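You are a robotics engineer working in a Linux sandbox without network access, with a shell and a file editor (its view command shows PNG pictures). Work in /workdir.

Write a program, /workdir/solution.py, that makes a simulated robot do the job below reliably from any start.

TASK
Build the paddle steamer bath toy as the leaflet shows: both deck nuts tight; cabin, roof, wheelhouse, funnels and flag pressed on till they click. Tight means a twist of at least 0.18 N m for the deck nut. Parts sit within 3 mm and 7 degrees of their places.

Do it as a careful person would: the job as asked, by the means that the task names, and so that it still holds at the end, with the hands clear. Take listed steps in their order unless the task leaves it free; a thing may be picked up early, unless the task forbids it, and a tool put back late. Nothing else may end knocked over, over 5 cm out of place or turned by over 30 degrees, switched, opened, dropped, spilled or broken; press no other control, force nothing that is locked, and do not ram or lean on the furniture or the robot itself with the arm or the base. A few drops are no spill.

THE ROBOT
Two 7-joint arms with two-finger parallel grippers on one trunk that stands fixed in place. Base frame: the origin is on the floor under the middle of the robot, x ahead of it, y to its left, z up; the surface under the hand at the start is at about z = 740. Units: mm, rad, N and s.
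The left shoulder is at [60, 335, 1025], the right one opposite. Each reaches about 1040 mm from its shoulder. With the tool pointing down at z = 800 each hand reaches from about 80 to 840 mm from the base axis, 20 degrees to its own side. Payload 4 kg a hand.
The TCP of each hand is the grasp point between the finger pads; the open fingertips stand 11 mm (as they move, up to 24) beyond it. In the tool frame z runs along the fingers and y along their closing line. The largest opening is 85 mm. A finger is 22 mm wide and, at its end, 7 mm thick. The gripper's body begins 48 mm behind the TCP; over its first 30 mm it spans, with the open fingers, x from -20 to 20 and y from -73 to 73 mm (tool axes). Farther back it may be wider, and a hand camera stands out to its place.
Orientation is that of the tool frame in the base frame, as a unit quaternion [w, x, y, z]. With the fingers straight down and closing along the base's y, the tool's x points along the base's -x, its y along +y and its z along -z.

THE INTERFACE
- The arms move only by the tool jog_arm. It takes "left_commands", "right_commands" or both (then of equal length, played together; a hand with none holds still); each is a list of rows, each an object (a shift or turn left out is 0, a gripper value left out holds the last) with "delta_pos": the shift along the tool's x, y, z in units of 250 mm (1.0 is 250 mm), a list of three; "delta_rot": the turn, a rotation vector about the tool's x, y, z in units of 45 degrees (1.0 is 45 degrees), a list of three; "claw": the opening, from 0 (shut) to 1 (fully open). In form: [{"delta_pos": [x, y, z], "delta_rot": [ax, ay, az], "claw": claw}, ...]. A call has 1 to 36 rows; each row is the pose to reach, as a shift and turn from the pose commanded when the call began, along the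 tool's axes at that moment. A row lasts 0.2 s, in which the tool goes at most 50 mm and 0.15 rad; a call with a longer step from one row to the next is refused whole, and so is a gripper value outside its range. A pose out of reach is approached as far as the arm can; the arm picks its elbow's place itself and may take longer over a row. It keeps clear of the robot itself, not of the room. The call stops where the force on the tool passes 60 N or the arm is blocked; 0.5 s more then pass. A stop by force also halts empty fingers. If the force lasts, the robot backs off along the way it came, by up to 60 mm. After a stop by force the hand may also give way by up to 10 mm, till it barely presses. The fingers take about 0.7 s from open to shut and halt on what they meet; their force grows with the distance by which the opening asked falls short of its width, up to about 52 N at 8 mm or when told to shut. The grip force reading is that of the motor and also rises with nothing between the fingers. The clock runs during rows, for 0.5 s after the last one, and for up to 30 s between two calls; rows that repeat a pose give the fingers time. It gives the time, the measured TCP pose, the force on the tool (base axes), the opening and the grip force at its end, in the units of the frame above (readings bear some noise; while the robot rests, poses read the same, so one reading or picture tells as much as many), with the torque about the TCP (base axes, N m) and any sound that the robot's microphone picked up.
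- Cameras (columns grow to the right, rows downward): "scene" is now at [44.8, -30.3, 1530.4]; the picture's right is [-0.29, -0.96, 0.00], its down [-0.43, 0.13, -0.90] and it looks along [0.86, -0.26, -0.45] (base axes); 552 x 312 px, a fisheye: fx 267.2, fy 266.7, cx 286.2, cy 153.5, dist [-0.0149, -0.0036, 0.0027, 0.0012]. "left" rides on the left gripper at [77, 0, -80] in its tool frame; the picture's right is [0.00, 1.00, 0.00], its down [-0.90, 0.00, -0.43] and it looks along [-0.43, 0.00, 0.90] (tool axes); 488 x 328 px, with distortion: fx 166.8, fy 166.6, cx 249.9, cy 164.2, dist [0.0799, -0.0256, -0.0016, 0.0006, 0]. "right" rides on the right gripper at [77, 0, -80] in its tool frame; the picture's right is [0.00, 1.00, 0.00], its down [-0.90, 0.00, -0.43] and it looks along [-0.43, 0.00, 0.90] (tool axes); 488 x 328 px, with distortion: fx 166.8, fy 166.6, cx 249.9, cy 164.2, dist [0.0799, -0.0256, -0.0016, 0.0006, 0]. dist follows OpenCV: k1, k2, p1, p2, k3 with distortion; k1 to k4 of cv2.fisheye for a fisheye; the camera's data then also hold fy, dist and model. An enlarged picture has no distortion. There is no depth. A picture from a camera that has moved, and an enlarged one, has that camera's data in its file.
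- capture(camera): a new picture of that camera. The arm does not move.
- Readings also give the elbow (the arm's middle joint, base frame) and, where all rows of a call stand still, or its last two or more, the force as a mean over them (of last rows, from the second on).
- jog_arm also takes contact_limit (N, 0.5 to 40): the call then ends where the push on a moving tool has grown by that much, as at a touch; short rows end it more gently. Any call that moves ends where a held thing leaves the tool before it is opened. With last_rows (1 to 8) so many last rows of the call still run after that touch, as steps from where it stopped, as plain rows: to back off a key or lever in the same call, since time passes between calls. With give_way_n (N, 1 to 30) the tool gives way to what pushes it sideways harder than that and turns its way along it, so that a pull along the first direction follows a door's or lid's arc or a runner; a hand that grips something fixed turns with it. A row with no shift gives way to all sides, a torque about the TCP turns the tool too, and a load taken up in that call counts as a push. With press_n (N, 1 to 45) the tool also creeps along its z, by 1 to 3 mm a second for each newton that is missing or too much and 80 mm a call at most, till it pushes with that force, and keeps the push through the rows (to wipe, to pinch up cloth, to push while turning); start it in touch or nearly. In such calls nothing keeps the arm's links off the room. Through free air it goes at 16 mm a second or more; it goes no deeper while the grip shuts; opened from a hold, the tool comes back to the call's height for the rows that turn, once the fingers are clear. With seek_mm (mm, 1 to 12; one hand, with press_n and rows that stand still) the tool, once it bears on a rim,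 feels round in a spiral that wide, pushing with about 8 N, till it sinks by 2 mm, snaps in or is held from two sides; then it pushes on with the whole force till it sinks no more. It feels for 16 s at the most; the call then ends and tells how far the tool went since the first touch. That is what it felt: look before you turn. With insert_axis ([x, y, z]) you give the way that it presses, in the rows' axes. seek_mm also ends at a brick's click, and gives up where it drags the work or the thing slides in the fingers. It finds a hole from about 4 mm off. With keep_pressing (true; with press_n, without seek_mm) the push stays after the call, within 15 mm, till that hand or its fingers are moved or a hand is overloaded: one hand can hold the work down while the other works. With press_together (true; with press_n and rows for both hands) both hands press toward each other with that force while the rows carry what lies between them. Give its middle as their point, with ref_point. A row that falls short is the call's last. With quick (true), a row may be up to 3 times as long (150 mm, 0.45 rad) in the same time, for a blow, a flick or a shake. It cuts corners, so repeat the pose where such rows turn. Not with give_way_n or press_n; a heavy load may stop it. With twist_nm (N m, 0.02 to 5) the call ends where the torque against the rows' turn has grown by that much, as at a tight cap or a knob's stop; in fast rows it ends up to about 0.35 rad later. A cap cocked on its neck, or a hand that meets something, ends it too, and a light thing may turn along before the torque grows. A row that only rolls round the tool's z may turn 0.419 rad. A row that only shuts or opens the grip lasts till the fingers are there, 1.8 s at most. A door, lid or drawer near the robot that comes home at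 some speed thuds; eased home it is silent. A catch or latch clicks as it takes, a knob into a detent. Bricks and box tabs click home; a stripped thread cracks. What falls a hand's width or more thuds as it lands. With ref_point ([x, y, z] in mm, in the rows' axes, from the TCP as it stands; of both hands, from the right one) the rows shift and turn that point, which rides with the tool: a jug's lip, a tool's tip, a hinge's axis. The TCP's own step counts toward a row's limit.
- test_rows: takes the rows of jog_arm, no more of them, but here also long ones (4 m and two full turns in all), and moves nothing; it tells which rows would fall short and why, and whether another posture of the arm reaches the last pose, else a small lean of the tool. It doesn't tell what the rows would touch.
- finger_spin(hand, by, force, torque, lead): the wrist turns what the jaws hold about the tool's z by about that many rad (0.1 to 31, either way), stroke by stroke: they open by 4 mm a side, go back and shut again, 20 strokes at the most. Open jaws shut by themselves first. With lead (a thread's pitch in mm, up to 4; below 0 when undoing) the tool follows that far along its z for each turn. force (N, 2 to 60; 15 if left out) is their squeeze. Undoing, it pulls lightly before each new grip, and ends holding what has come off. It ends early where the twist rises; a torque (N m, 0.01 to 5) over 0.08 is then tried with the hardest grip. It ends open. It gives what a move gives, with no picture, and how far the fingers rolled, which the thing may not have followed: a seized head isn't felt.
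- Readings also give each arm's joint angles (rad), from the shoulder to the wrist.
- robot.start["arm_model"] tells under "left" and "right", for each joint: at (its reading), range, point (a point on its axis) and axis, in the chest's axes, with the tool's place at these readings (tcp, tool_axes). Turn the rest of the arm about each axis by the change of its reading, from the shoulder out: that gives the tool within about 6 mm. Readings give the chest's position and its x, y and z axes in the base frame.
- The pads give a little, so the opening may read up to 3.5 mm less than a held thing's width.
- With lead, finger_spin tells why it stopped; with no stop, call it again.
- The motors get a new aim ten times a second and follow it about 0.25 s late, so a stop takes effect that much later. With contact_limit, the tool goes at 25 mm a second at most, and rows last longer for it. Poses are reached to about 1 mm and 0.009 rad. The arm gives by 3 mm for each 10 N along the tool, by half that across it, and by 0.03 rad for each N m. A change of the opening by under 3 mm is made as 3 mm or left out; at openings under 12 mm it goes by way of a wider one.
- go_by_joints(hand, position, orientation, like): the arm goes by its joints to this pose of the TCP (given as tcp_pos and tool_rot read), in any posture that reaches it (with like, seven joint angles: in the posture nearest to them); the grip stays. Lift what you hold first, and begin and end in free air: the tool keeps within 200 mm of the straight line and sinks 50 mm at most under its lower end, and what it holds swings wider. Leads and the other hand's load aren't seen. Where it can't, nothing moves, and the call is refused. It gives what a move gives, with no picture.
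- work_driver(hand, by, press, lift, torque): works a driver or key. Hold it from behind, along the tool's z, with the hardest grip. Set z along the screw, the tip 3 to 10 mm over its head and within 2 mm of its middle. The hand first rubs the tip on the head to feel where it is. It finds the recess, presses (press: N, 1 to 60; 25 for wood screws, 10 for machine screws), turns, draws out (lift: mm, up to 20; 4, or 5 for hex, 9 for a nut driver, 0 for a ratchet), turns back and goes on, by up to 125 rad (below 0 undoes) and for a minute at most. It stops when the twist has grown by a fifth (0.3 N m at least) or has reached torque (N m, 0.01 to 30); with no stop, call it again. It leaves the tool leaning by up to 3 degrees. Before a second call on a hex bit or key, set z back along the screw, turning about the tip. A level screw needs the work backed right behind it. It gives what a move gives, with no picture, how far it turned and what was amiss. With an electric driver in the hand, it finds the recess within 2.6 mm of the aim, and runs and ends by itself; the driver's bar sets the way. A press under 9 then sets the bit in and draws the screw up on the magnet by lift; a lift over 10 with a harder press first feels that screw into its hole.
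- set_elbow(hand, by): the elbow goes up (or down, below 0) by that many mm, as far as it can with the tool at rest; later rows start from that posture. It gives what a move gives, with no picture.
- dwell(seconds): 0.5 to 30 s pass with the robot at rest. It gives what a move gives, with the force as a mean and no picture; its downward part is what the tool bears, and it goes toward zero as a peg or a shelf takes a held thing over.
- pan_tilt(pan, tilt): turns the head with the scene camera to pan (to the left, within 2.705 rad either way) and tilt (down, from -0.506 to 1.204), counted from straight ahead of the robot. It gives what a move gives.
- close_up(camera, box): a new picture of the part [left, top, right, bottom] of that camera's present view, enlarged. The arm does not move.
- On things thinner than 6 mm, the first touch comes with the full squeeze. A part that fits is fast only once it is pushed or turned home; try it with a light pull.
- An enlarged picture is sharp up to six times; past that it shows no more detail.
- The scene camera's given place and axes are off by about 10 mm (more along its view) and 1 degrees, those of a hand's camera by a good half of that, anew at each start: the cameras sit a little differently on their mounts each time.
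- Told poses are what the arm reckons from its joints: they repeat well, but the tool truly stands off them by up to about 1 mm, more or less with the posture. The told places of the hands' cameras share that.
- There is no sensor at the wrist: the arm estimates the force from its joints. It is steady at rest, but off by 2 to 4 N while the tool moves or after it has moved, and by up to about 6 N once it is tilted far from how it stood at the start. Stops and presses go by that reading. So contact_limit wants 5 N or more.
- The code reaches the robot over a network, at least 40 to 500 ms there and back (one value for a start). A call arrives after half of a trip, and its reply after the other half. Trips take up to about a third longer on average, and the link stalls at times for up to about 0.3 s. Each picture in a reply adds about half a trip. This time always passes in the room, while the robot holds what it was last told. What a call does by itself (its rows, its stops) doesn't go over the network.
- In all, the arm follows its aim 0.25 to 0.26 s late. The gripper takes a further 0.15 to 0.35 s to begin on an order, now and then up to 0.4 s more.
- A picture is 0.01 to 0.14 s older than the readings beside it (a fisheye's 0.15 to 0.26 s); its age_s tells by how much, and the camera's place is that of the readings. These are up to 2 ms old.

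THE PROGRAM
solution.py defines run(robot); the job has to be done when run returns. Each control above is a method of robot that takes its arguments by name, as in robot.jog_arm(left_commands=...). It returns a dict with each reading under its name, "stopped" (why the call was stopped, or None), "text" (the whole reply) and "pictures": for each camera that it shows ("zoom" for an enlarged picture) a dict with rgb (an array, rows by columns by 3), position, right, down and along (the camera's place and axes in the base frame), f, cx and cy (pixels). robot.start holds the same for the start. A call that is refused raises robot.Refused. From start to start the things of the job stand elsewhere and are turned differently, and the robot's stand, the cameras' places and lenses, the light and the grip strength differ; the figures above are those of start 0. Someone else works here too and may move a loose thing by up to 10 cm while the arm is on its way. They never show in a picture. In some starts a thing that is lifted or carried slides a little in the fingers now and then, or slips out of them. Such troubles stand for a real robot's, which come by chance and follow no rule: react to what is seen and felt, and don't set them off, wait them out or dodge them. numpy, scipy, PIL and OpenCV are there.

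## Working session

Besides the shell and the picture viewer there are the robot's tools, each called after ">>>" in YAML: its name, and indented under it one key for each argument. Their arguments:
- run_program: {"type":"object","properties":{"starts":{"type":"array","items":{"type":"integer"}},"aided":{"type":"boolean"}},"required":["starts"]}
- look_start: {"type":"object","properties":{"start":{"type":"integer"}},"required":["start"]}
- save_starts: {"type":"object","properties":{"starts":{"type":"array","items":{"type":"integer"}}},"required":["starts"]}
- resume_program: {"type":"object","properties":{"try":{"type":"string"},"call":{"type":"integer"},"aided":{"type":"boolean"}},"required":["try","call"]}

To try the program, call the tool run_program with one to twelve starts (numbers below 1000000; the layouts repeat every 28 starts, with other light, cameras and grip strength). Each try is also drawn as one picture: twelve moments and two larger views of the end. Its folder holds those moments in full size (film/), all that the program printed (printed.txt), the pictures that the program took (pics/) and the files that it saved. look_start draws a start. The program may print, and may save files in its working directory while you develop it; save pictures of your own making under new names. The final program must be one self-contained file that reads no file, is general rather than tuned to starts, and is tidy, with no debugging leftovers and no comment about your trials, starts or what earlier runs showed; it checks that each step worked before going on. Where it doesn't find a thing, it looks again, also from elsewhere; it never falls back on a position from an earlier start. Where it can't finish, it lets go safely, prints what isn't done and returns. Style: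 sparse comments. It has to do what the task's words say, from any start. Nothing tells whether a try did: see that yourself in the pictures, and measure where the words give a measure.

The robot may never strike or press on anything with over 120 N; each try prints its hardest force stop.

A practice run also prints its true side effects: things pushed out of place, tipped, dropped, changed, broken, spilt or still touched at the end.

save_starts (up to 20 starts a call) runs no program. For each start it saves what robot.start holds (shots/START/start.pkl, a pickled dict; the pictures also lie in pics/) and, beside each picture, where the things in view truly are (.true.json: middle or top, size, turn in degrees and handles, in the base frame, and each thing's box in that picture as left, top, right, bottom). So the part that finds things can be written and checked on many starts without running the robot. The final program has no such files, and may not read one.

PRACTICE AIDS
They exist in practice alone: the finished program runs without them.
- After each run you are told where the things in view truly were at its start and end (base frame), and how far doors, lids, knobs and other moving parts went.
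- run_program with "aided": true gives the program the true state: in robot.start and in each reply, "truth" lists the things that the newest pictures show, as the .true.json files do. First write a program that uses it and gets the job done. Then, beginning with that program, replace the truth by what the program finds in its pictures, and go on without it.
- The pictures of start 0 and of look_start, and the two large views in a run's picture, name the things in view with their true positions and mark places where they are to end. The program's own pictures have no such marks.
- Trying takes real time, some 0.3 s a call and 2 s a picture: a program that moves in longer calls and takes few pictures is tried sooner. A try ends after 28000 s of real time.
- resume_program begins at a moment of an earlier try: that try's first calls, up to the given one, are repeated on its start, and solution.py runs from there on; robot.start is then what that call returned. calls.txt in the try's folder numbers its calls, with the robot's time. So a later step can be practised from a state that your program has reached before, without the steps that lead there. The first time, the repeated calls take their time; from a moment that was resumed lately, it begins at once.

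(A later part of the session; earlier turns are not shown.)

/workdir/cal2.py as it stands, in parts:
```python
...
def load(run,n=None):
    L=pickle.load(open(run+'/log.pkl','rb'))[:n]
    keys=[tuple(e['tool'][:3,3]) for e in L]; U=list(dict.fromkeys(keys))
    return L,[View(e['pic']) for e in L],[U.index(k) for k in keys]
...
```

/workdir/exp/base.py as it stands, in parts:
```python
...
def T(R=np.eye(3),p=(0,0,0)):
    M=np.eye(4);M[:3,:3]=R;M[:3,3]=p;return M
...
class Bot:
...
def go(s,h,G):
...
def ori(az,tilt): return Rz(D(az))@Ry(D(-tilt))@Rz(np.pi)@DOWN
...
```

```bash
cd /workdir && cat exp/base.py && cat shapes.py && cat shape.json
```

```text
import numpy as np, cv2, pickle, time
from scipy.spatial.transform import Rotation as Rot
def Rx(a): return Rot.from_rotvec([a,0,0]).as_matrix()
def Ry(a): return Rot.from_rotvec([0,a,0]).as_matrix()
def Rz(a): return Rot.from_rotvec([0,0,a]).as_matrix()
D=np.radians
DOWN=np.diag([-1.,1,-1])
def T(R=np.eye(3),p=(0,0,0)):
    M=np.eye(4);M[:3,:3]=R;M[:3,3]=p;return M
inv=np.linalg.inv
CAM=T(np.array([[0,1,0],[-0.9018,0,-0.4321],[-0.4321,0,0.9018]]).T,[77,0,-80])
class Bot:
    def __init__(s,robot):
        s.r=robot; s.last=robot.start; s.intr={k:v for k,v in robot.start['pictures'].items()}; s.log=[]
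    def pose(s,h):
        q=s.last[h+'_tool_rot']; return T(Rot.from_quat([q[1],q[2],q[3],q[0]]).as_matrix(),s.last[h+'_tcp_pos'])
    def rows(s,h,G,claw=None,step=45,ang=0.14):
        d=inv(s.pose(h))@G; rv=Rot.from_matrix(d[:3,:3]).as_rotvec(); p=d[:3,3]
        n=int(max(1,np.ceil(np.linalg.norm(p)/step),np.ceil(np.linalg.norm(rv)/ang)))
        out=[]
        for i in range(1,n+1):
            r={'delta_pos':list(p*i/n/250),'delta_rot':list(rv*i/n/(np.pi/4))}
            if claw is not None: r['claw']=claw
            out.append(r)
        return out
    def move(s,h,G,claw=None,step=45,**kw):
        while True:
            rows=s.rows(h,G,claw,step)
            s.last=s.r.jog_arm(**{h+'_commands':rows[:36]},**kw)
            if len(rows)<=36 or s.last['stopped']: break
        d=inv(s.pose(h))@G
        print('move',h,np.round(G[:3,3],1),'err',np.round(s.pose(h)[:3,3]-G[:3,3],2),np.round(np.degrees(Rot.from_matrix(d[:3,:3]).as_rotvec()),2),s.last['stopped'],np.round(s.last[h+'_joint angles'],2),s.last[h+'_wrist_force'])
        return s.last
    def grip(s,h,c):
        s.last=s.r.jog_arm(**{h+'_commands':[{'claw':c}]}); print('grip',s.last[h+'_opening'],s.last[h+'_gripper_force'],s.last['stopped']); return s.last
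    def zoom(s,h,pt,z):
        C=s.pose(h)@CAM; v=(inv(C)@np.r_[pt,1])[:3]; K=s.intr[h]
        uv=cv2.projectPoints(v[None],np.zeros(3),np.zeros(3),np.array([[K['f'],0,K['cx']],[0,K['fy'],K['cy']],[0,0,1]]),np.array(K['dist'],float))[0].ravel()
        w=488/z/2; hh=328/z/2
        r=s.r.close_up(camera=h,box=[float(uv[0]-w),float(uv[1]-hh),float(uv[0]+w),float(uv[1]+hh)])
        p=r['pictures']['zoom']; s.log.append(dict(pic=p,tool=s.pose(h),hand=h,truth=r.get('truth'),opening=s.last[h+'_opening']))

        return p
    def view(s,h,pt,R,dist):
        """camera's axis through pt"""
        C=T(R)@CAM
        return s.move(h,T(R,np.array(pt)-C[:3,2]*dist-C[:3,3]))
    def save(s): pickle.dump(s.log,open('log.pkl','wb'))
LIM=np.array([3.054,2.199,3.054,2.53,3.054,2.042,3.054])
def ik(h,G):
    s=1 if h=='left' else -1
    w=G[:3,3]-309.5*G[:3,2]-np.array([60,330*s,1025]); d=np.linalg.norm(w); a,b=420.8,314.4
    c=(d*d-a*a-b*b)/(2*a*b)
    if c>0.97: return None
    q4=np.arccos(c); u=w/d; up=np.array([0,0,1.])-u*u[2]; up/=np.linalg.norm(up); out=np.cross(up,u)*s
    al=(a*a-b*b+d*d)/(2*d); r=np.sqrt(a*a-al*al); best=None
    for phi in D(np.arange(-30,71,10)):
        e=u*al+r*(up*np.cos(phi)+out*np.sin(phi))
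        a1=np.arctan2(e[1],e[0]); q2=np.arccos(e[2]/a); R=Rz(a1)@Ry(q2); f=R.T@(w-e); a3=np.arctan2(f[1],f[0])
        M=(R@Rz(a3)@Ry(q4)).T@G[:3,:3]@Rz(np.pi)
        for k in (1,-1):
            q6=k*np.arccos(np.clip(M[2,2],-1,1)); a5=np.arctan2(k*M[1,2],k*M[0,2]); a7=np.arctan2(k*M[2,1],-k*M[2,0])
            q=np.array([-s*a1,q2,s*a3,q4,s*a5,q6,s*a7]); m=LIM-abs(q)
            if m.min()<0.08: continue
            cost=(phi-0.2)**2+np.sum(np.maximum(0,0.5-m)**2)*4+0.2*a5**2
            if best is None or cost<best[0]: best=(cost,q)
    return None if best is None else best[1]
def go(s,h,G):
    q=ik(h,G)
    if q is None: print('no ik',h,G[:3,3]); return False
    x=Rot.from_matrix(G[:3,:3]).as_quat(); t0=s.last['time']
    try: s.last=s.r.go_by_joints(hand=h,position=list(G[:3,3]),orientation=[x[3],x[0],x[1],x[2]],like=list(q))
    except s.r.Refused as e: print('refused',e); return False
    d=inv(s.pose(h))@G
    print('go',h,np.round(G[:3,3],1),'err',np.round(s.pose(h)[:3,3]-G[:3,3],2),np.round(np.degrees(Rot.from_matrix(d[:3,:3]).as_rotvec()),2),s.last['stopped'],np.round(q,2),np.round(s.last[h+'_joint angles'],2),round(s.last['time']-t0,1))
    return True
def view(s,h,pt,R,dist):
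    C=T(R)@CAM
    return s.go(h,T(R,np.array(pt)-C[:3,2]*dist-C[:3,3]))
Bot.go=go; Bot.view=view
def ori(az,tilt): return Rz(D(az))@Ry(D(-tilt))@Rz(np.pi)@DOWN
def shot(s,h,name,p,z):
    try: s.zoom(h,p,z); s.log[-1]['name']=name
    except s.r.Refused as e: print(name,e)
Bot.shot=shot
exec(open('/workdir/src/a_geom.py').read()); exec(open('/workdir/src/c_vision.py').read())
import pickle,json,os,sys
np.set_printoptions(precision=2,suppress=True,linewidth=200)
class NS(dict): __getattr__=dict.__getitem__
def outl(p):
    h=np.array([(p.x1,p.y1),(p.x2,p.y2),(p.x3,45),(p.x4,45),(p.x5,p.y5),(140,p.y6)],float)
    return np.vstack([[(p.x0,0)],h*[1,-1],h[::-1]])
def inset(o,d):
    t=unit(np.roll(o,-1,0)-o); n=t[:,::-1]*[-1,1]; m=np.roll(n,1,0)
    return o+(n+m)*d/(1+np.sum(n*m,1,keepdims=True))
def hull(p):
    o=outl(p); b=o*[p.sx,p.sy]+[p.bx,0]; oi=inset(o,p.w); bi=inset(b,p.w)
    L=np.stack([level(b,0),level(bi,0),level(o,p.h),level(oi,p.h)],1)
    S=[('red',np.vstack([level(b,0),level(b+(o-b)*p.fl/p.h,p.fl)]))]
    for a,c in zip(L,np.roll(L,-1,0)):
        if abs(a[2,0]-c[2,0])<100: S.append(('red',np.vstack([a,c]))); continue
        if a[2,0]>c[2,0]: a,c=c,a
        m0=a.copy();m0[:,0]=p.nx-p.nw; m1=a.copy();m1[:,0]=p.nx+p.nw
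        S+=[('red',np.vstack([a,m0])),('red',np.vstack([m1,c])),('red',np.vstack([np.vstack([m[:2],m[:2]+(m[2:]-m[:2])*p.nz/p.h]) for m in (m0,m1)]))]
    for x in (p.s1,p.s2):
        S+=[('red',rod(p.pr,1,p.ph,x)),('white',lathe([(p.sr,p.ph),(p.sr,p.sc),(p.st,p.sh)],x))]
    for s in (1,-1):
        S+=[('red',box(p.px-p.pl-p.pw,p.px+p.pl+p.pw,s*p.pb,s*(p.pb+p.pw),1,p.pz)),('red',box(p.px+s*p.pl,p.px+s*(p.pl+p.pw),-p.pb-p.pw,p.pb+p.pw,1,p.pz))]
    S+=[('red',rod(p.gr,p.g0,p.g1,p.gx))]
    return S,[('red',ring(p.gi,p.g1,p.gx))],3
O=dict(x0=-140,x1=-126,y1=15,x2=-100,y2=32,x3=-65,x4=110,x5=130,y5=35,y6=16)
def deck(p):
    o=outl(p)
    return [('cream',np.vstack([level(o,0),level(o,p.t)])),('cream',box(p.px-p.pl,p.px+p.pl,-p.pb,p.pb,0.5,p.pz,0.5)),('cream',rod(p.sr,1,p.sh,p.sx))],[('cream',ring(p.hr,p.t,p.s1)),('cream',ring(p.hr,p.t,p.s2)),('cream',ring(p.si,p.sh,p.sx))],3
def ballast(p): return [('grey',box(-p.a,p.a,-p.b,p.b,0,p.h,p.bev))],[],2
def axle(p):
    S=[('white',rod(p.r,-69,69)),('white',rod(p.sr,-p.sl,p.sl))]+[('yellow',rod(p.wr,s*p.w0,s*p.w1)) for s in (1,-1)]
    return S,[],2
def roof(p):
    return [('blue',box(-p.a,p.a,-p.b,p.b,0,p.t,p.bev)),('blue',box(p.wx-p.wa,p.wx+p.wa,-p.wb,p.wb,2,p.wz,0.4))]+[('blue',lathe([(p.r,2),(p.r,p.c),(p.rt,p.h)],x)) for x in (p.f1,p.f2)],[],2
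def cabin(p):
    M=[('white',apply(rz(a)@shift(p.hs*x,-p.b,p.hz)@rx(90),ring(p.hr,0.3,sides=16))) for a in (0,180) for x in (-1.5,-.5,.5,1.5)]
    return [('white',box(-p.a,p.a,-p.b,p.b,0,p.t,p.bev)),('white',box(-p.la,p.la,-p.lb,p.lb,2,p.h,0.5))],[('yellow',m) for _,m in M],2
def wh(p):
    M=[('yellow',apply(rz(a)@shift(0,-d,0)@rx(90),level([(-w,p.z0),(w,p.z0),(w,p.z1),(-w,p.z1)],0.2))) for a,d,w in ((0,p.b,p.ws),(180,p.b,p.ws),(-90,p.a,p.wf))]
    return [('yellow',box(-p.a,p.a,-p.b,p.b,0,p.h,p.bev))],M,1.5
def funnel(p): return [('red',rod(p.r,0,p.z)),('dark',rod(p.rb,p.z,p.h))],[('dark',ring(p.ri,p.h)),('red',ring(p.r0,0)[::-1])],1.5
def nut(p): return [('blue',lathe([(p.r0,0),(p.r,p.z),(p.rt,p.h)]))],[],1.5
def basket(p): return [('red',lathe([(p.r0,0),(p.r,p.h)]))],[('red',ring(p.ri,p.h))],1.5
def mast(p): return [('white',rod(p.r1,p.z0,p.z1)),('white',lathe([(p.r2,p.z1),(p.r2,p.z2-1),(p.r2-.7,p.z2)])),('white',lathe([(p.r3,p.z2),(p.r3,p.z3-1),(p.r3-.7,p.z3)]))],[],1.5
def flag(p): return [('green',lathe([(p.r,0),(p.r,p.z),(p.rt,p.h)])),('green',np.array([(x,s*p.t,z) for s in (1,-1) for x,z in ((5,p.z0),(5,p.z1),(p.x,p.zt))]))],[],1.2
def rudder(p): return [('yellow',lathe([(p.r,0),(p.r,p.z),(p.rt,p.h)])),('yellow',lathe([(p.pt,p.p0),(p.pr,p.p1),(p.pr,1)])),('yellow',box(p.x0,p.x1,-p.t,p.t,p.z0,p.z1,0.6)),('yellow',box(4,p.ax,-p.t,p.t,p.a0,p.a1,0.3))],[],1.5
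P=dict(
hull=dict(O,sx=.8,sy=.8,bx=0,w=3.5,h=44,fl=3,nx=30,nw=4.5,nz=35,s1=-72,s2=102,pr=6.5,ph=44,sr=4,sc=58.5,st=3,sh=60,px=-25,pl=31,pb=19,pw=3,pz=12,gr=7.5,g0=26,g1=42,gx=148.5,gi=4.5),
deck=dict(O,t=3,px=15,pl=47,pb=23,pz=12,sr=7,sh=20,sx=-112,hr=4.4,s1=-72,s2=102,si=4.5),
ballast=dict(a=30,b=18,h=26,bev=.7),axle=dict(r=4,sr=7,sl=22,wr=28.7,w0=51,w1=67),
roof=dict(a=50,b=26,t=11,bev=.7,wx=-33,wa=10,wb=12,wz=18,r=7.5,c=19.5,rt=6.3,h=21,f1=1,f2=32),
cabin=dict(a=50,b=26,t=31,bev=.7,la=47,lb=23,h=36,hs=22,hz=18,hr=5),
wh=dict(a=14,b=16,h=26,bev=.9,z0=12,z1=21,ws=10,wf=12),funnel=dict(r=11,z=35,rb=11.3,h=44,ri=7.8,r0=8),
nut=dict(r0=13,r=13,z=12,rt=10.5,h=17),basket=dict(r0=11.5,r=11.5,h=14,ri=9.5),mast=dict(r1=6,z0=14,z1=62,r2=4.2,z2=82,r3=3,z3=98),
flag=dict(r=6,z=19,rt=4,h=22,t=1,z0=6,z1=20,x=26,zt=13),rudder=dict(r=7,z=14,rt=5,h=16,pt=3,p0=-17,p1=-16,pr=4,x0=10,x1=30,t=2,z0=-34,z1=2,ax=16,a0=1,a1=8))
if os.path.exists('/workdir/shape.json'):
    for k,v in json.load(open('/workdir/shape.json')).items(): P[k].update({a:b for a,b in v.items() if a in P[k]})
def verts(n,p):
    S,M,_=globals()[n](NS(p)); return np.vstack([x for _,x in S]+[x for _,x in M])
def model(n):
    m=Model(*globals()[n](NS(P[n]))); V=verts(n,P[n]); W=np.zeros((len(m.points),len(V)))
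    for k,(p,t) in enumerate(zip(m.points,m.tangents)):
        d=V-p; s=d@t; on=norm(d-np.outer(s,t),axis=1)<1e-5
        a=np.argmin(np.where(on&(s>0),s,1e9)); b=np.argmin(np.where(on&(s<0),-s,1e9)); W[k,a]=-s[b]/(s[a]-s[b]); W[k,b]=1-W[k,a]
    m.W=W; return m
def overlay(v,items,s=2):
    im=cv2.resize(np.clip(v.rgb,0,255).astype('u1'),None,fx=s,fy=s,interpolation=cv2.INTER_CUBIC)
    for m,pose in items:
        i,o=m.edges_seen(apply(inv(pose),v.pose[:3,3])); w=apply(pose,m.points[i]); w=w[v.shows(w)]
        for q in (v.project(w)+.5)*s-.5: cv2.circle(im,tuple(np.round(q*8).astype(int)),7,(255,0,255) if m.solids[0][0]!='red' else (0,255,255),-1,cv2.LINE_AA,3)
    return im
def mosaic(ims,cols,name='/workdir/pics/m.png'):
    h=max(i.shape[0] for i in ims);w=max(i.shape[1] for i in ims);M=np.zeros((h*((len(ims)+cols-1)//cols),w*cols,3),'u1')
    for k,i in enumerate(ims): M[k//cols*h:k//cols*h+i.shape[0],k%cols*w:k%cols*w+i.shape[1]]=i
    cv2.imwrite(name,M[...,::-1])
CAM=shift(77,0,-80)@ry(-25.6)@rz(90)
def bundle(views,groups,objs,mount,spans,shape=True,gs=(1e-4,1e-6),fs=1e-6,cs=1e-6,state=None):
    """objs: [name,pose,slack]"""
    G=max(groups)+1; st=state or dict(g=np.zeros((G,6)),f=0,c=np.zeros(2))
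    for v in views:
        if not hasattr(v,'f0'): v.f0=v.f; v.m0=v.middle.copy()
    def upd():
        for v,g in zip(views,groups): v.pose=v.told@mount@twist(st['g'][g]); v.f=v.f0*(1+st['f']); v.middle=v.m0+st['c']
    for span in spans:
        upd()
        names=sorted({o[0] for o in objs}); M={n:model(n) for n in names}
        E=[(k,j,Edges(v,M[o[0]],o[1],span,[(M[q[0]],q[1]) for q in objs if q is not o])) for k,v in enumerate(views) for j,o in enumerate(objs)]
        E=[e for e in E if e[2].count>10]
        off={}; N=9+6*G+6*len(objs)
        for n in names: off[n]=N; N+=len(P[n])
        for soft in (.5,.3,.2):
            upd(); dP={}
            for n in names:
                V=verts(n,P[n]); M[n].points=M[n].W@V
                dP[n]=np.stack([M[n].W@(verts(n,dict(P[n],**{a:P[n][a]+1e-4}))-V)/1e-4 for a in P[n]],-1)
            sig=np.r_[[20]*3,[.1]*3,fs,cs,cs,np.tile([gs[0]]*3+[gs[1]]*3,G),np.concatenate([np.r_[o[2][:3],np.radians(o[2][3:])] for o in objs]),np.concatenate([[(0.003 if a in('sx','sy') and n=='hull' else .3) if shape else 1e-6 for a in P[n]] for n in names])]
            A=np.diag(sig**-2.); b=np.zeros(N); b[9:9+6*G]=st['g'].ravel()/sig[9:9+6*G]**2; res=[]
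            for k,j,e in E:
                n,pose,_=objs[j]; e.points=M[n].points[e.index]; r,g,p=e.errors(pose); J=np.zeros((len(r),N))
                J[:,:6]=J[:,9+6*groups[k]:15+6*groups[k]]=-np.c_[g,np.cross(p,g)]
                J[:,6]=np.sum(p[:,:2]/p[:,2:]*e.normals,1)*e.view.f0; J[:,7:9]=e.normals
                gw=g@e.view.pose[:3,:3].T; o=9+6*G+6*j
                J[:,o:o+6]=np.c_[gw,np.cross(e.points@pose[:3,:3].T,gw)]
                J[:,off[n]:off[n]+len(P[n])]=np.einsum('ni,nik->nk',gw@pose[:3,:3],dP[n][e.index])
                sc=max(soft*span/e.mm,.6); w=e.weights/(1+(r/sc/1.5)**2)**2/sc**2*0.1
                A+=J.T@(J*w[:,None]); b+=J.T@(r*w); res.append(np.abs(r*e.mm)[e.weights>.2])
            d=-np.linalg.solve(A,b); mount=mount@twist(d[:6]); st['f']+=d[6]; st['c']+=d[7:9]; st['g']+=d[9:9+6*G].reshape(-1,6)
            for j,o in enumerate(objs):
                c=shift(*o[1][:3,3]); o[1]=c@twist(d[9+6*G+6*j:15+6*G+6*j])@inv(c)@o[1]
            for n in names:
                for i,a in enumerate(P[n]): P[n][a]+=d[off[n]+i]
        u=untwist(mount); print(span,'med',np.median(np.concatenate(res)).round(3),u[:3],np.degrees(u[3:]),round(st['f'],4),st['c'])
    upd(); return mount,st
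def show(n): print(n,{a:round(float(b),2) for a,b in P[n].items()})
{"hull": {"x0": -140.0665367442942, "x1": -125.03978243077846, "y1": 15.906825124191734, "x2": -99.77678612978153, "y2": 32.03514756406929, "x3": -64.65008244309136, "x4": 109.91257281421485, "x5": 130.00101537194377, "y5": 34.943331928905245, "y6": 15.929530746759115, "sx": 0.8256931338225592, "sy": 0.8584451493078188, "bx": -0.8037867684267268, "w": 4.17616960142279, "h": 41.833086688499726, "fl": 3.9999714464338934, "nx": 30.083551128303647, "nw": 4.553976706273447, "nz": 28.859860671088686, "s1": -71.90389151941156, "s2": 101.94388399869119, "pr": 6.1430385050553165, "ph": 41.77735756352169, "sr": 4.119892910189025, "sc": 57.32930698080595, "st": 3.0467453070474306, "sh": 59.80668375224551, "px": -22.930100137690676, "pl": 30.418582359231078, "pb": 18.403879391035385, "pw": 3.1661884027990896, "pz": 13.931536158036227, "gr": 7.438282955122029, "g0": 24.130375682386767, "g1": 40.026941597764, "gx": 148.85814196628834, "gi": 4.704286737659026}, "deck": {"x0": -139.68693365099404, "x1": -125.31096095259913, "y1": 15.411717082510116, "x2": -99.96149957610953, "y2": 31.845335282199148, "x3": -64.6216342973935, "x4": 109.99821353398886, "x5": 129.87296363631833, "y5": 35.004145041360594, "y6": 15.953563667588815, "t": 0.6500806339371386, "px": 15.21996660419632, "pl": 46.067845913919165, "pb": 21.925260384005554, "pz": 12.4442074863475, "sr": 7.697735137046083, "sh": 16.342334003684797, "sx": -111.11903557710596, "hr": 4.347081975843307, "s1": -71.55858079578553, "s2": 101.97741590892407, "si": 4.588660012924982}, "ballast": {"a": 30, "b": 18, "h": 26, "bev": 0.7}, "axle": {"r": 4, "sr": 7, "sl": 22, "wr": 28.7, "w0": 51, "w1": 67}, "roof": {"a": 49.974729671873924, "b": 25.664775591769544, "t": 11.057744861536388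, "bev": 1.1223693910416745, "wx": -33.469632155239815, "wa": 10.377771372846246, "wb": 11.755025501858722, "wz": 19.34517938449049, "r": 7.438579502715715, "c": 19.713748478968856, "rt": 7.168216011121918, "h": 20.676704963350463, "f1": 1.5967744289307877, "f2": 33.660034660598214}, "cabin": {"a": 50.21602284607698, "b": 26.205848514578108, "t": 29.930767991455333, "bev": 1.4519844870518208, "la": 46.355933053155454, "lb": 22.38321479176264, "h": 36.060492959013075, "hs": 22.097206851548695, "hz": 18.097008943505042, "hr": 5.052235482288899}, "wh": {"a": 13.903205910462814, "b": 15.93598448268989, "h": 26.05382253291045, "bev": 1.2847717189888477, "z0": 12.885081507894776, "z1": 21.861566584878958, "ws": 9.947266492059173, "wf": 12.0}, "funnel": {"r": 11.448067722397441, "z": 35.137600872593985, "rb": 12.210474153659563, "h": 44.09711413884642, "ri": 8.435844306282382, "r0": 8.33980202056263}, "nut": {"r0": 13.483271412335636, "r": 13.554565106454593, "z": 12.220853595956356, "rt": 10.911023969585964, "h": 16.44813276130652}, "basket": {"r0": 11.2141181362027, "r": 12.148050625486567, "h": 14.124212591006824, "ri": 10.159020772755257}, "mast": {"r1": 6.315394720670665, "z0": 15.384635319015125, "z1": 60.26539799183584, "r2": 4.134304566570318, "z2": 82.64938770392298, "r3": 3.0990030292075303, "z3": 97.94623453577853}, "flag": {"r": 6.190636829103061, "z": 19.114135359254877, "rt": 4.162228344356536, "h": 22.018301073589488, "t": 1.0070424402219278, "z0": 4.007509890394748, "z1": 20.138062175749933, "x": 25.779895670221478, "zt": 12.222961914801058}, "rudder": {"r": 7.293473634042003, "z": 14.154988214302096, "rt": 4.875521826059585, "h": 16.149399200829354, "pt": 2.9323791425567514, "p0": -18.013298185288225, "p1": -16.67691483798404, "pr": 4.0979085741765715, "x0": 9.551337621738094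, "x1": 29.904698607335018, "t": 1.7714490650682233, "z0": -33.75702665012345, "z1": 2.0138554557273394, "ax": 16.000720086221826, "a0": 0.536186246115312, "a1": 7.012374013735385}}
```

View /workdir/start0/pics/000_scene.png

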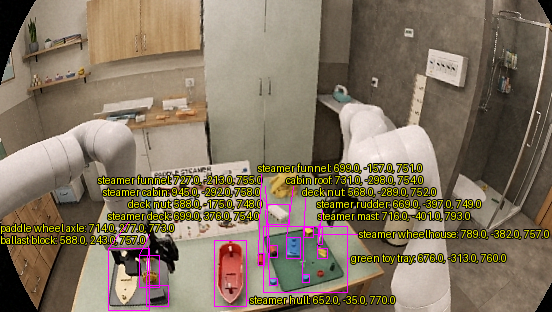

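```bash
cd /workdir && ls runs runs/* | head -120 && cat tab.py && python3 -c "
import json
d=json.load(open('shots/0/pics/000_scene.true.json'))
print(json.dumps(d)[:6000])
"
```

```text
runs:
002_start1
004_start1
005_start1
006_start10
007_start10
008_start10
009_start10

runs/002_start1:
pics

runs/004_start1:
calls.txt
film
film.png
pics
printed.txt
solution.py

runs/005_start1:
calls.txt
film
film.png
log.pkl
pics
printed.txt
solution.py

runs/006_start10:
calls.txt
film
film.png
log.pkl
pics
printed.txt
solution.py

runs/007_start10:
calls.txt
film
film.png
log.pkl
pics
printed.txt
solution.py

runs/008_start10:
calls.txt
film
film.png
log.pkl
pics
printed.txt
solution.py

runs/009_start10:
calls.txt
film
film.png
log.pkl
pics
printed.txt
solution.py
import json,pickle,collections
allt=collections.defaultdict(list)
for s in range(28):
    seen={}
    for c in ['scene','left','right']:
        for t in json.load(open(f'shots/{s}/pics/000_{c}.true.json'))['things']:
            seen[(t['name'],tuple(t.get('centre',t.get('top',[]))))]=t
    for k,t in seen.items():
        allt[t['name']].append((s,t))
for n,l in allt.items():
    print(n)
    for s,t in l:
        print('  ',s,{k:v for k,v in t.items() if k not in('name','box')}.values())
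{"time_s": 0.0, "things": [{"name": "steamer hull", "centre": [652.0, -35.0, 770.0], "size": [296.0, 90.0, 60.0], "yaw": -9.0, "tilt": 0, "foot_top_z": [740.0, 800.0], "box": [214, 240, 246, 306]}, {"name": "ballast block", "centre": [588.0, 243.0, 757.0], "size": [60.0, 36.0, 26.0], "yaw": -79.0, "tilt": 0, "foot_top_z": [744.0, 770.0], "box": [146, 285, 168, 306]}, {"name": "paddle wheel axle", "centre": [714.0, 277.0, 773.0], "size": [58.0, 138.0, 57.0], "yaw": -80.0, "tilt": 0, "foot_top_z": [744.0, 801.0], "box": [139, 255, 159, 287]}, {"name": "steamer deck", "centre": [699.0, 376.0, 754.0], "size": [280.0, 90.0, 20.0], "yaw": 1.0, "tilt": 0, "foot_top_z": [744.0, 764.0], "box": [108, 248, 149, 310]}, {"name": "steamer mast", "centre": [716.0, -401.0, 793.0], "size": [12.0, 12.0, 98.0], "yaw": -90.0, "tilt": 0, "foot_top_z": [744.0, 842.0], "box": [318, 227, 322, 244]}, {"name": "lookout basket", "centre": [568.0, -347.0, 751.0], "size": [24.0, 23.0, 14.0], "yaw": -90.0, "tilt": 0, "foot_top_z": [744.0, 758.0]}, {"name": "steamer rudder", "centre": [669.0, -397.0, 749.0], "size": [37.0, 14.0, 50.0], "yaw": -59.0, "tilt": 90, "foot_top_z": [739.0, 759.0], "box": [317, 248, 327, 258]}, {"name": "deck nut", "centre": [588.0, -175.0, 748.0], "size": [27.0, 26.0, 17.0], "yaw": 135.0, "tilt": 0, "foot_top_z": [740.0, 757.0], "box": [269, 278, 277, 285]}, {"name": "deck nut", "centre": [568.0, -289.0, 752.0], "size": [27.0, 26.0, 17.0], "yaw": -90.0, "tilt": 0, "foot_top_z": [744.0, 761.0], "box": [302, 274, 309, 282]}, {"name": "steamer cabin", "centre": [945.0, -292.0, 758.0], "size": [100.0, 52.0, 36.0], "yaw": 25.0, "tilt": 0, "foot_top_z": [740.0, 776.0], "box": [267, 204, 289, 224]}, {"name": "cabin roof", "centre": [731.0, -298.0, 754.0], "size": [100.0, 52.0, 21.0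], "yaw": -22.0, "tilt": 0, "foot_top_z": [744.0, 765.0], "box": [286, 237, 300, 258]}, {"name": "steamer wheelhouse", "centre": [789.0, -382.0, 757.0], "size": [28.0, 32.0, 26.0], "yaw": -76.0, "tilt": 0, "foot_top_z": [744.0, 770.0], "box": [303, 227, 313, 237]}, {"name": "steamer funnel", "centre": [727.0, -213.0, 755.0], "size": [24.0, 22.0, 44.0], "yaw": -87.0, "tilt": 90, "foot_top_z": [744.0, 766.0], "box": [269, 245, 277, 257]}, {"name": "steamer funnel", "centre": [699.0, -157.0, 751.0], "size": [24.0, 22.0, 44.0], "yaw": 75.0, "tilt": 90, "foot_top_z": [740.0, 762.0], "box": [258, 253, 264, 265]}, {"name": "mast flag", "centre": [633.0, -305.0, 748.0], "size": [32.0, 12.0, 22.0], "yaw": 173.0, "tilt": 90, "foot_top_z": [739.0, 757.0]}, {"name": "green toy tray", "centre": [676.0, -313.0, 760.0], "size": [240.0, 290.0, 40.0], "yaw": -90.0, "tilt": 0, "foot_top_z": [740.0, 780.0], "box": [263, 226, 347, 292]}]}
```

```bash
cd /workdir && for r in 004_start1 005_start1 006_start10 007_start10 008_start10 009_start10; do echo $r; ls runs/$r/pics | grep png | tr '\n' ' '; echo; done; ls pics; cat mos.py showlog.py; sed -n '/^def run/,$p' runs/004_start1/solution.py; cat runs/009_start10/printed.txt | tail -30
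```

```text
004_start1
000_left.png 000_right.png 000_scene.png 001_zoom.png 003_zoom.png 004_zoom.png 005_zoom.png 006_zoom.png 007_zoom.png 008_zoom.png 
005_start1
000_left.png 000_right.png 000_scene.png 003_left.png 004_zoom.png 005_zoom.png 006_zoom.png 007_zoom.png 008_zoom.png 009_zoom.png 010_zoom.png 011_zoom.png 013_zoom.png 014_zoom.png 015_zoom.png 016_zoom.png 
006_start10
000_left.png 000_right.png 000_scene.png 002_zoom.png 003_zoom.png 004_zoom.png 005_zoom.png 006_zoom.png 007_zoom.png 008_zoom.png 009_zoom.png 010_zoom.png 011_zoom.png 014_zoom.png 015_zoom.png 016_zoom.png 017_zoom.png 018_zoom.png 019_zoom.png 021_zoom.png 022_zoom.png 023_zoom.png 024_zoom.png 027_zoom.png 028_zoom.png 029_zoom.png 030_zoom.png 031_zoom.png 032_zoom.png 033_zoom.png 034_zoom.png 035_zoom.png 036_zoom.png 039_zoom.png 040_zoom.png 041_zoom.png 042_zoom.png 043_zoom.png 044_zoom.png 045_zoom.png 046_zoom.png 047_zoom.png 048_zoom.png 
007_start10
000_left.png 000_right.png 000_scene.png 005_zoom.png 006_zoom.png 007_zoom.png 008_zoom.png 009_zoom.png 012_zoom.png 013_zoom.png 014_zoom.png 015_zoom.png 016_zoom.png 019_zoom.png 020_zoom.png 021_zoom.png 022_zoom.png 023_zoom.png 026_zoom.png 027_zoom.png 028_zoom.png 029_zoom.png 030_zoom.png 033_zoom.png 034_zoom.png 035_zoom.png 036_zoom.png 039_zoom.png 040_zoom.png 041_zoom.png 042_zoom.png 043_zoom.png 044_zoom.png 047_zoom.png 048_zoom.png 049_zoom.png 050_zoom.png 051_zoom.png 052_zoom.png 055_zoom.png 056_zoom.png 057_zoom.png 058_zoom.png 059_zoom.png 060_zoom.png 063_left.png 064_zoom.png 065_zoom.png 066_zoom.png 071_zoom.png 075_zoom.png 077_zoom.png 080_zoom.png 082_zoom.png 
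008_start10
000_left.png 000_right.png 000_scene.png 003_zoom.png 004_zoom.png 005_zoom.png 011_zoom.png 013_zoom.png 014_zoom.png 019_zoom.png 046_zoom.png 050_zoom.png 052_zoom.png 055_zoom.png 057_zoom.png 058_zoom.png 
009_start10
000_left.png 000_right.png 000_scene.png 004_zoom.png 007_zoom.png 011_zoom.png 014_zoom.png 018_zoom.png 021_zoom.png 025_zoom.png 028_zoom.png 032_zoom.png 035_zoom.png 039_zoom.png 042_zoom.png 046_zoom.png 049_zoom.png 053_zoom.png 056_zoom.png 060_zoom.png 063_zoom.png 067_zoom.png 070_zoom.png 074_zoom.png 077_zoom.png 081_zoom.png 085_zoom.png 088_zoom.png 092_zoom.png 096_zoom.png 099_zoom.png 103_zoom.png 107_zoom.png 110_zoom.png 114_zoom.png 118_zoom.png 
all0.png
all1.png
m.png
m1.png
import sys
from PIL import Image, ImageDraw
# usage: mos.py out cols scale files...
out,cols,scale=sys.argv[1],int(sys.argv[2]),float(sys.argv[3])
ims=[]
for f in sys.argv[4:]:
    im=Image.open(f).convert('RGB'); im=im.resize((int(im.width*scale),int(im.height*scale)),Image.LANCZOS)
    ImageDraw.Draw(im).text((2,2),f.split('/')[-1][:-4],fill=(255,0,255))
    ims.append(im)
w=max(i.width for i in ims);h=max(i.height for i in ims)
M=Image.new('RGB',(w*cols,h*((len(ims)+cols-1)//cols)))
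for k,i in enumerate(ims): M.paste(i,(k%cols*w,k//cols*h))
M.save(out)
import sys,pickle,numpy as np
from PIL import Image, ImageDraw
L=pickle.load(open(sys.argv[1]+'/log.pkl','rb')); names=sys.argv[3:]; cols=int(sys.argv[2])
sel=[(i,e) for n in names for i,e in enumerate(L) if e.get('name')==n] if names else list(enumerate(L))
M=Image.new('RGB',(488*cols,328*((len(sel)+cols-1)//cols)))
for k,(i,e) in enumerate(sel):
    im=Image.fromarray(e['pic']['rgb'][::-1,::-1]); ImageDraw.Draw(im).text((2,2),f"{i} {e.get('name')}",fill=(255,0,255))
    M.paste(im,(k%cols*488,k//cols*328))
M.save('pics/m.png')
def run(robot):
    r = robot.close_up(camera="scene", box=[228, 95, 325, 150])
    print(r["text"]); print({k:v for k,v in r["pictures"]["zoom"].items() if k!='rgb'}, r["pictures"]["zoom"]["rgb"].shape)
    rows=[{"delta_pos":[0,0.2*i,0]} for i in range(1,6)]
    r=robot.jog_arm(left_commands=rows)
    print(r["text"], r.keys(), r["pictures"].keys())
    r = robot.close_up(camera="scene", box=[228, 95, 325, 150])
    r = robot.close_up(camera="scene", box=[228, 125, 325, 180])
    r = robot.close_up(camera="scene", box=[230, 98, 280, 140])
    r = robot.close_up(camera="scene", box=[150, 170, 240, 240])
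    r = robot.close_up(camera="scene", box=[225, 170, 315, 230])
    r = robot.close_up(camera="scene", box=[315, 160, 405, 240])
go left [700. 100. 950.] err [-0.2 -0.1  0.3] [-0.11  0.    0.  ] None [ 0.31  1.06 -0.19  0.42  0.17  1.67 -0.39] [ 0.32  1.06 -0.13  0.42  0.12  1.66 -0.37] 9.2
move left [725.  65. 840.] err [0.8 0.1 2.5] [ 0.21 -0.1   0.25] None [ 0.36  1.06 -0.14  0.8   0.21  1.13 -0.49] [0.6, -0.4, 0.6]
```

```bash
cd /workdir && python3 mos.py pics/m.png 3 1.0 runs/004_start1/pics/00[3-8]_zoom.png
```

```text
(no output)
```

View /workdir/pics/m.png

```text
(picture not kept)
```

```bash
cd /workdir && cat cal3.py && cat cal1.py && python3 -c "
import pickle
for r in ['005_start1','006_start10','007_start10','008_start10']:
    L=pickle.load(open('runs/'+r+'/log.pkl','rb')); print(r,[e.get('name') for e in L])
" && python3 showlog.py runs/006_start10 4 wh roof
```

```text
from cal2 import *
L,views,groups=load('runs/006_start10')
for v in views: v.blockers=[(gripper(85),v.told@inv(CAM))]
F=[5,5,5,1e-4,1e-4,3]; R=[5,5,5,1e-4,1e-4,1e-4]; Z=[5,5,1e-4,1e-4,1e-4,3]
objs=[['roof',shift(705,-308,744)@rz(-90),0],['cabin',shift(788,-308,744)@rz(-90),0],['wh',shift(781,-395,744)@rz(147),0],['funnel',shift(635,-334,744),0],['nut',shift(576,-259,744),0],['nut',shift(665,-453,744),0],['basket',shift(591,-313,744),0],['mast',shift(725,-448,744),0],['flag',shift(650,-390,744),0]]
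for o in objs:o[2]=[1e-4]*6
sel=[i for i,e in enumerate(L) if e['name'] in('roof','cabin')]
mount,st=bundle([views[i] for i in sel],[groups[i] for i in sel],objs,np.eye(4),[15,12,8,5,4],False)
for o in objs:o[2]=[5,5,1e-4,1e-4,1e-4,3 if o[0] in('roof','cabin','wh','flag') else 1e-4]
mount,st=bundle(views,groups,objs,mount,[4,3,3,2,2,2,1.5],True,gs=(.5,.002))
best=None;m=model('rudder')
for yaw in range(140,165,5):
  for s in (90,-90):
    g=shift(596,-378,750)@rz(yaw)@ry(90)@rz(s)@shift(*-m.centre); f=Fit(m,g,[views[i] for i in(3,13,23,33)],[5,5,3,10,10,10],6)
    if best is None or f.support>best.support: best=f
print(best.support); objs.append(['rudder',best.pose,[1]*6])
m=model('funnel'); f=max((Fit(m,shift(640,-206,751)@rz(y)@ry(90)@shift(0,0,-22),[views[i] for i in(9,19,29,39)],[5,5,3,10,10,10],6) for y in (56,)),key=lambda f:f.support); print(f.support); objs.append(['funnel',f.pose,[1]*6])
mount,st=bundle(views,groups,objs,mount,[3,3,2,2,1.5,1.5,1,1,1,.7],True,gs=(.5,.002),state=st)
print(st['g']*[1,1,1,57,57,57])
for o in objs: print(o[0],o[1][:3,3],heading(o[1][:3,0]),o[1][2,:3]); show(o[0])
M={o[0]:model(o[0]) for o in objs}
mosaic([overlay(views[i],[(M[o[0]],o[1]) for o in objs],1.3) for i in (3,23,22,7,17,16,10,19,26)],3)
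json.dump(P,open('shape.json','w')); pickle.dump((mount,st,objs),open('cal3.pkl','wb'))
exec(open('/workdir/shapes.py').read())
L=pickle.load(open('runs/007_start10/log.pkl','rb'))[:42]
views=[View(e['pic']) for e in L]; keys=[tuple(e['tool'][:3,3]) for e in L]; U=list(dict.fromkeys(keys)); groups=[U.index(k) for k in keys]
if sys.argv[1]=='tcp':
    for v,e in zip(views,L): v.told=e['tool']@CAM
F=[5,5,5,1e-4,1e-4,3]
objs=[['hull',shift(702,-10,740)@rz(-92)@shift(-8),[1e-4]*6],['deck',shift(676,343,744)@rz(5),[1e-4]*6]]
sel=[i for i,e in enumerate(L) if e['name'] in('hull','deck')]
mount,st=bundle([views[i] for i in sel],[groups[i] for i in sel],objs,shift(0,0,15),[12,8,5],False)
for o in objs:o[2]=F
mount,st=bundle([views[i] for i in sel],[groups[i] for i in sel],objs,mount,[5,4,3],False)
mount,st=bundle([views[i] for i in sel],[groups[i] for i in sel],objs,mount,[5,4,3,2],True,fs=.02)
for o in objs: print(o[0],o[1][:3,3],heading(o[1][:3,0]))
mount,st=bundle(views,groups,objs,mount,[3,2,1.5,1],True,fs=.02,gs=(.5,.002),state=st)
print(st['g']*[1,1,1,57,57,57])
for o in objs: print(o[0],o[1][:3,3],heading(o[1][:3,0])); show(o[0])
M={o[0]:model(o[0]) for o in objs}
mosaic([overlay(views[i],[(M[o[0]],o[1]) for o in objs],1.5) for i in (10,13,22,20,30,31)],2)
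pickle.dump((mount,st,objs,P),open('cal1.pkl','wb'))
005_start1 []
006_start10 ['roof', 'funnel', 'flag', 'rudder', 'basket', 'nut', 'mast', 'wh', 'cabin', 'fun2', 'roof', 'funnel', 'flag', 'rudder', 'basket', 'nut', 'mast', 'wh', 'cabin', 'fun2', 'roof', 'funnel', 'flag', 'rudder', 'basket', 'nut', 'mast', 'wh', 'cabin', 'fun2', 'roof', 'funnel', 'flag', 'rudder', 'basket', 'nut', 'mast', 'wh', 'cabin', 'fun2']
007_start10 ['hull', 'hullz', 'hullz', 'hullz', 'ballast', 'hull', 'hullz', 'hullz', 'hullz', 'ballast', 'hull', 'hullz', 'hullz', 'hullz', 'ballast', 'hull', 'hullz', 'hullz', 'hullz', 'ballast', 'hull', 'hullz', 'hullz', 'hullz', 'deck', 'deckz', 'deckz', 'deckz', 'ballast', 'axle', 'deck', 'deckz', 'deckz', 'deckz', 'ballast', 'axle', 'deck', 'deckz', 'deckz', 'deckz', 'ballast', 'axle', 'leaf', 'leaf', 'leaf', 'fing', 'fing', 'fing', 'fing', 'fing']
008_start10 ['grip', 'grip', 'grip', 'grip', 'grip', 'grip']
```

View /workdir/pics/m.png

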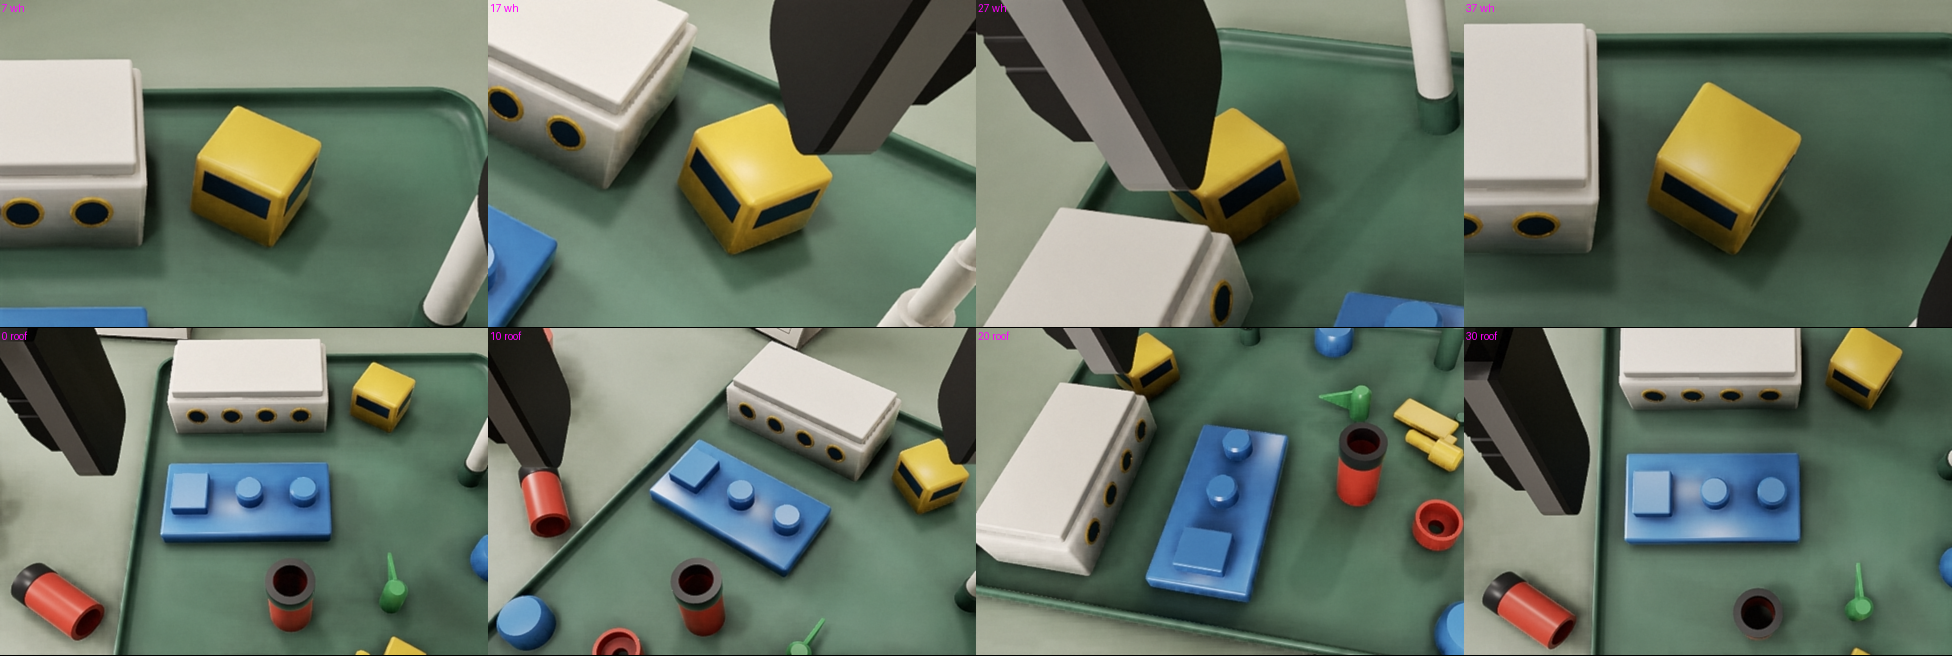

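```bash
cd /workdir && cat exp/base.py > solution.py && cat >> solution.py <<'EOF'
def run(robot):
    import os
    b=Bot(robot)
    for h,s in (('left',1),('right',-1)):
        b.go(h,T(ori(30*s,0),[250,520*s,1000]))
    r=robot.pan_tilt(pan=0,tilt=0.85)
    robot.dwell(seconds=0.6)
    r=robot.capture(camera='scene'); out=dict(wide=r['pictures']['scene'],truth=r.get('truth'),tiles=[])
    cx,cy=r['pictures']['scene']['cx'],r['pictures']['scene']['cy']
    for u in (-153,-51,51,153):
        out['tiles'].append(robot.close_up(camera='scene',box=[cx+u-56,cy-56,cx+u+56,cy+56])['pictures']['zoom'])
    out['top']=robot.close_up(camera='scene',box=[cx-110,cy-145,cx+110,cy+75])['pictures']['zoom']
    pickle.dump(out,open('survey.pkl','wb'))
EOF
```

```text
(no output)
```

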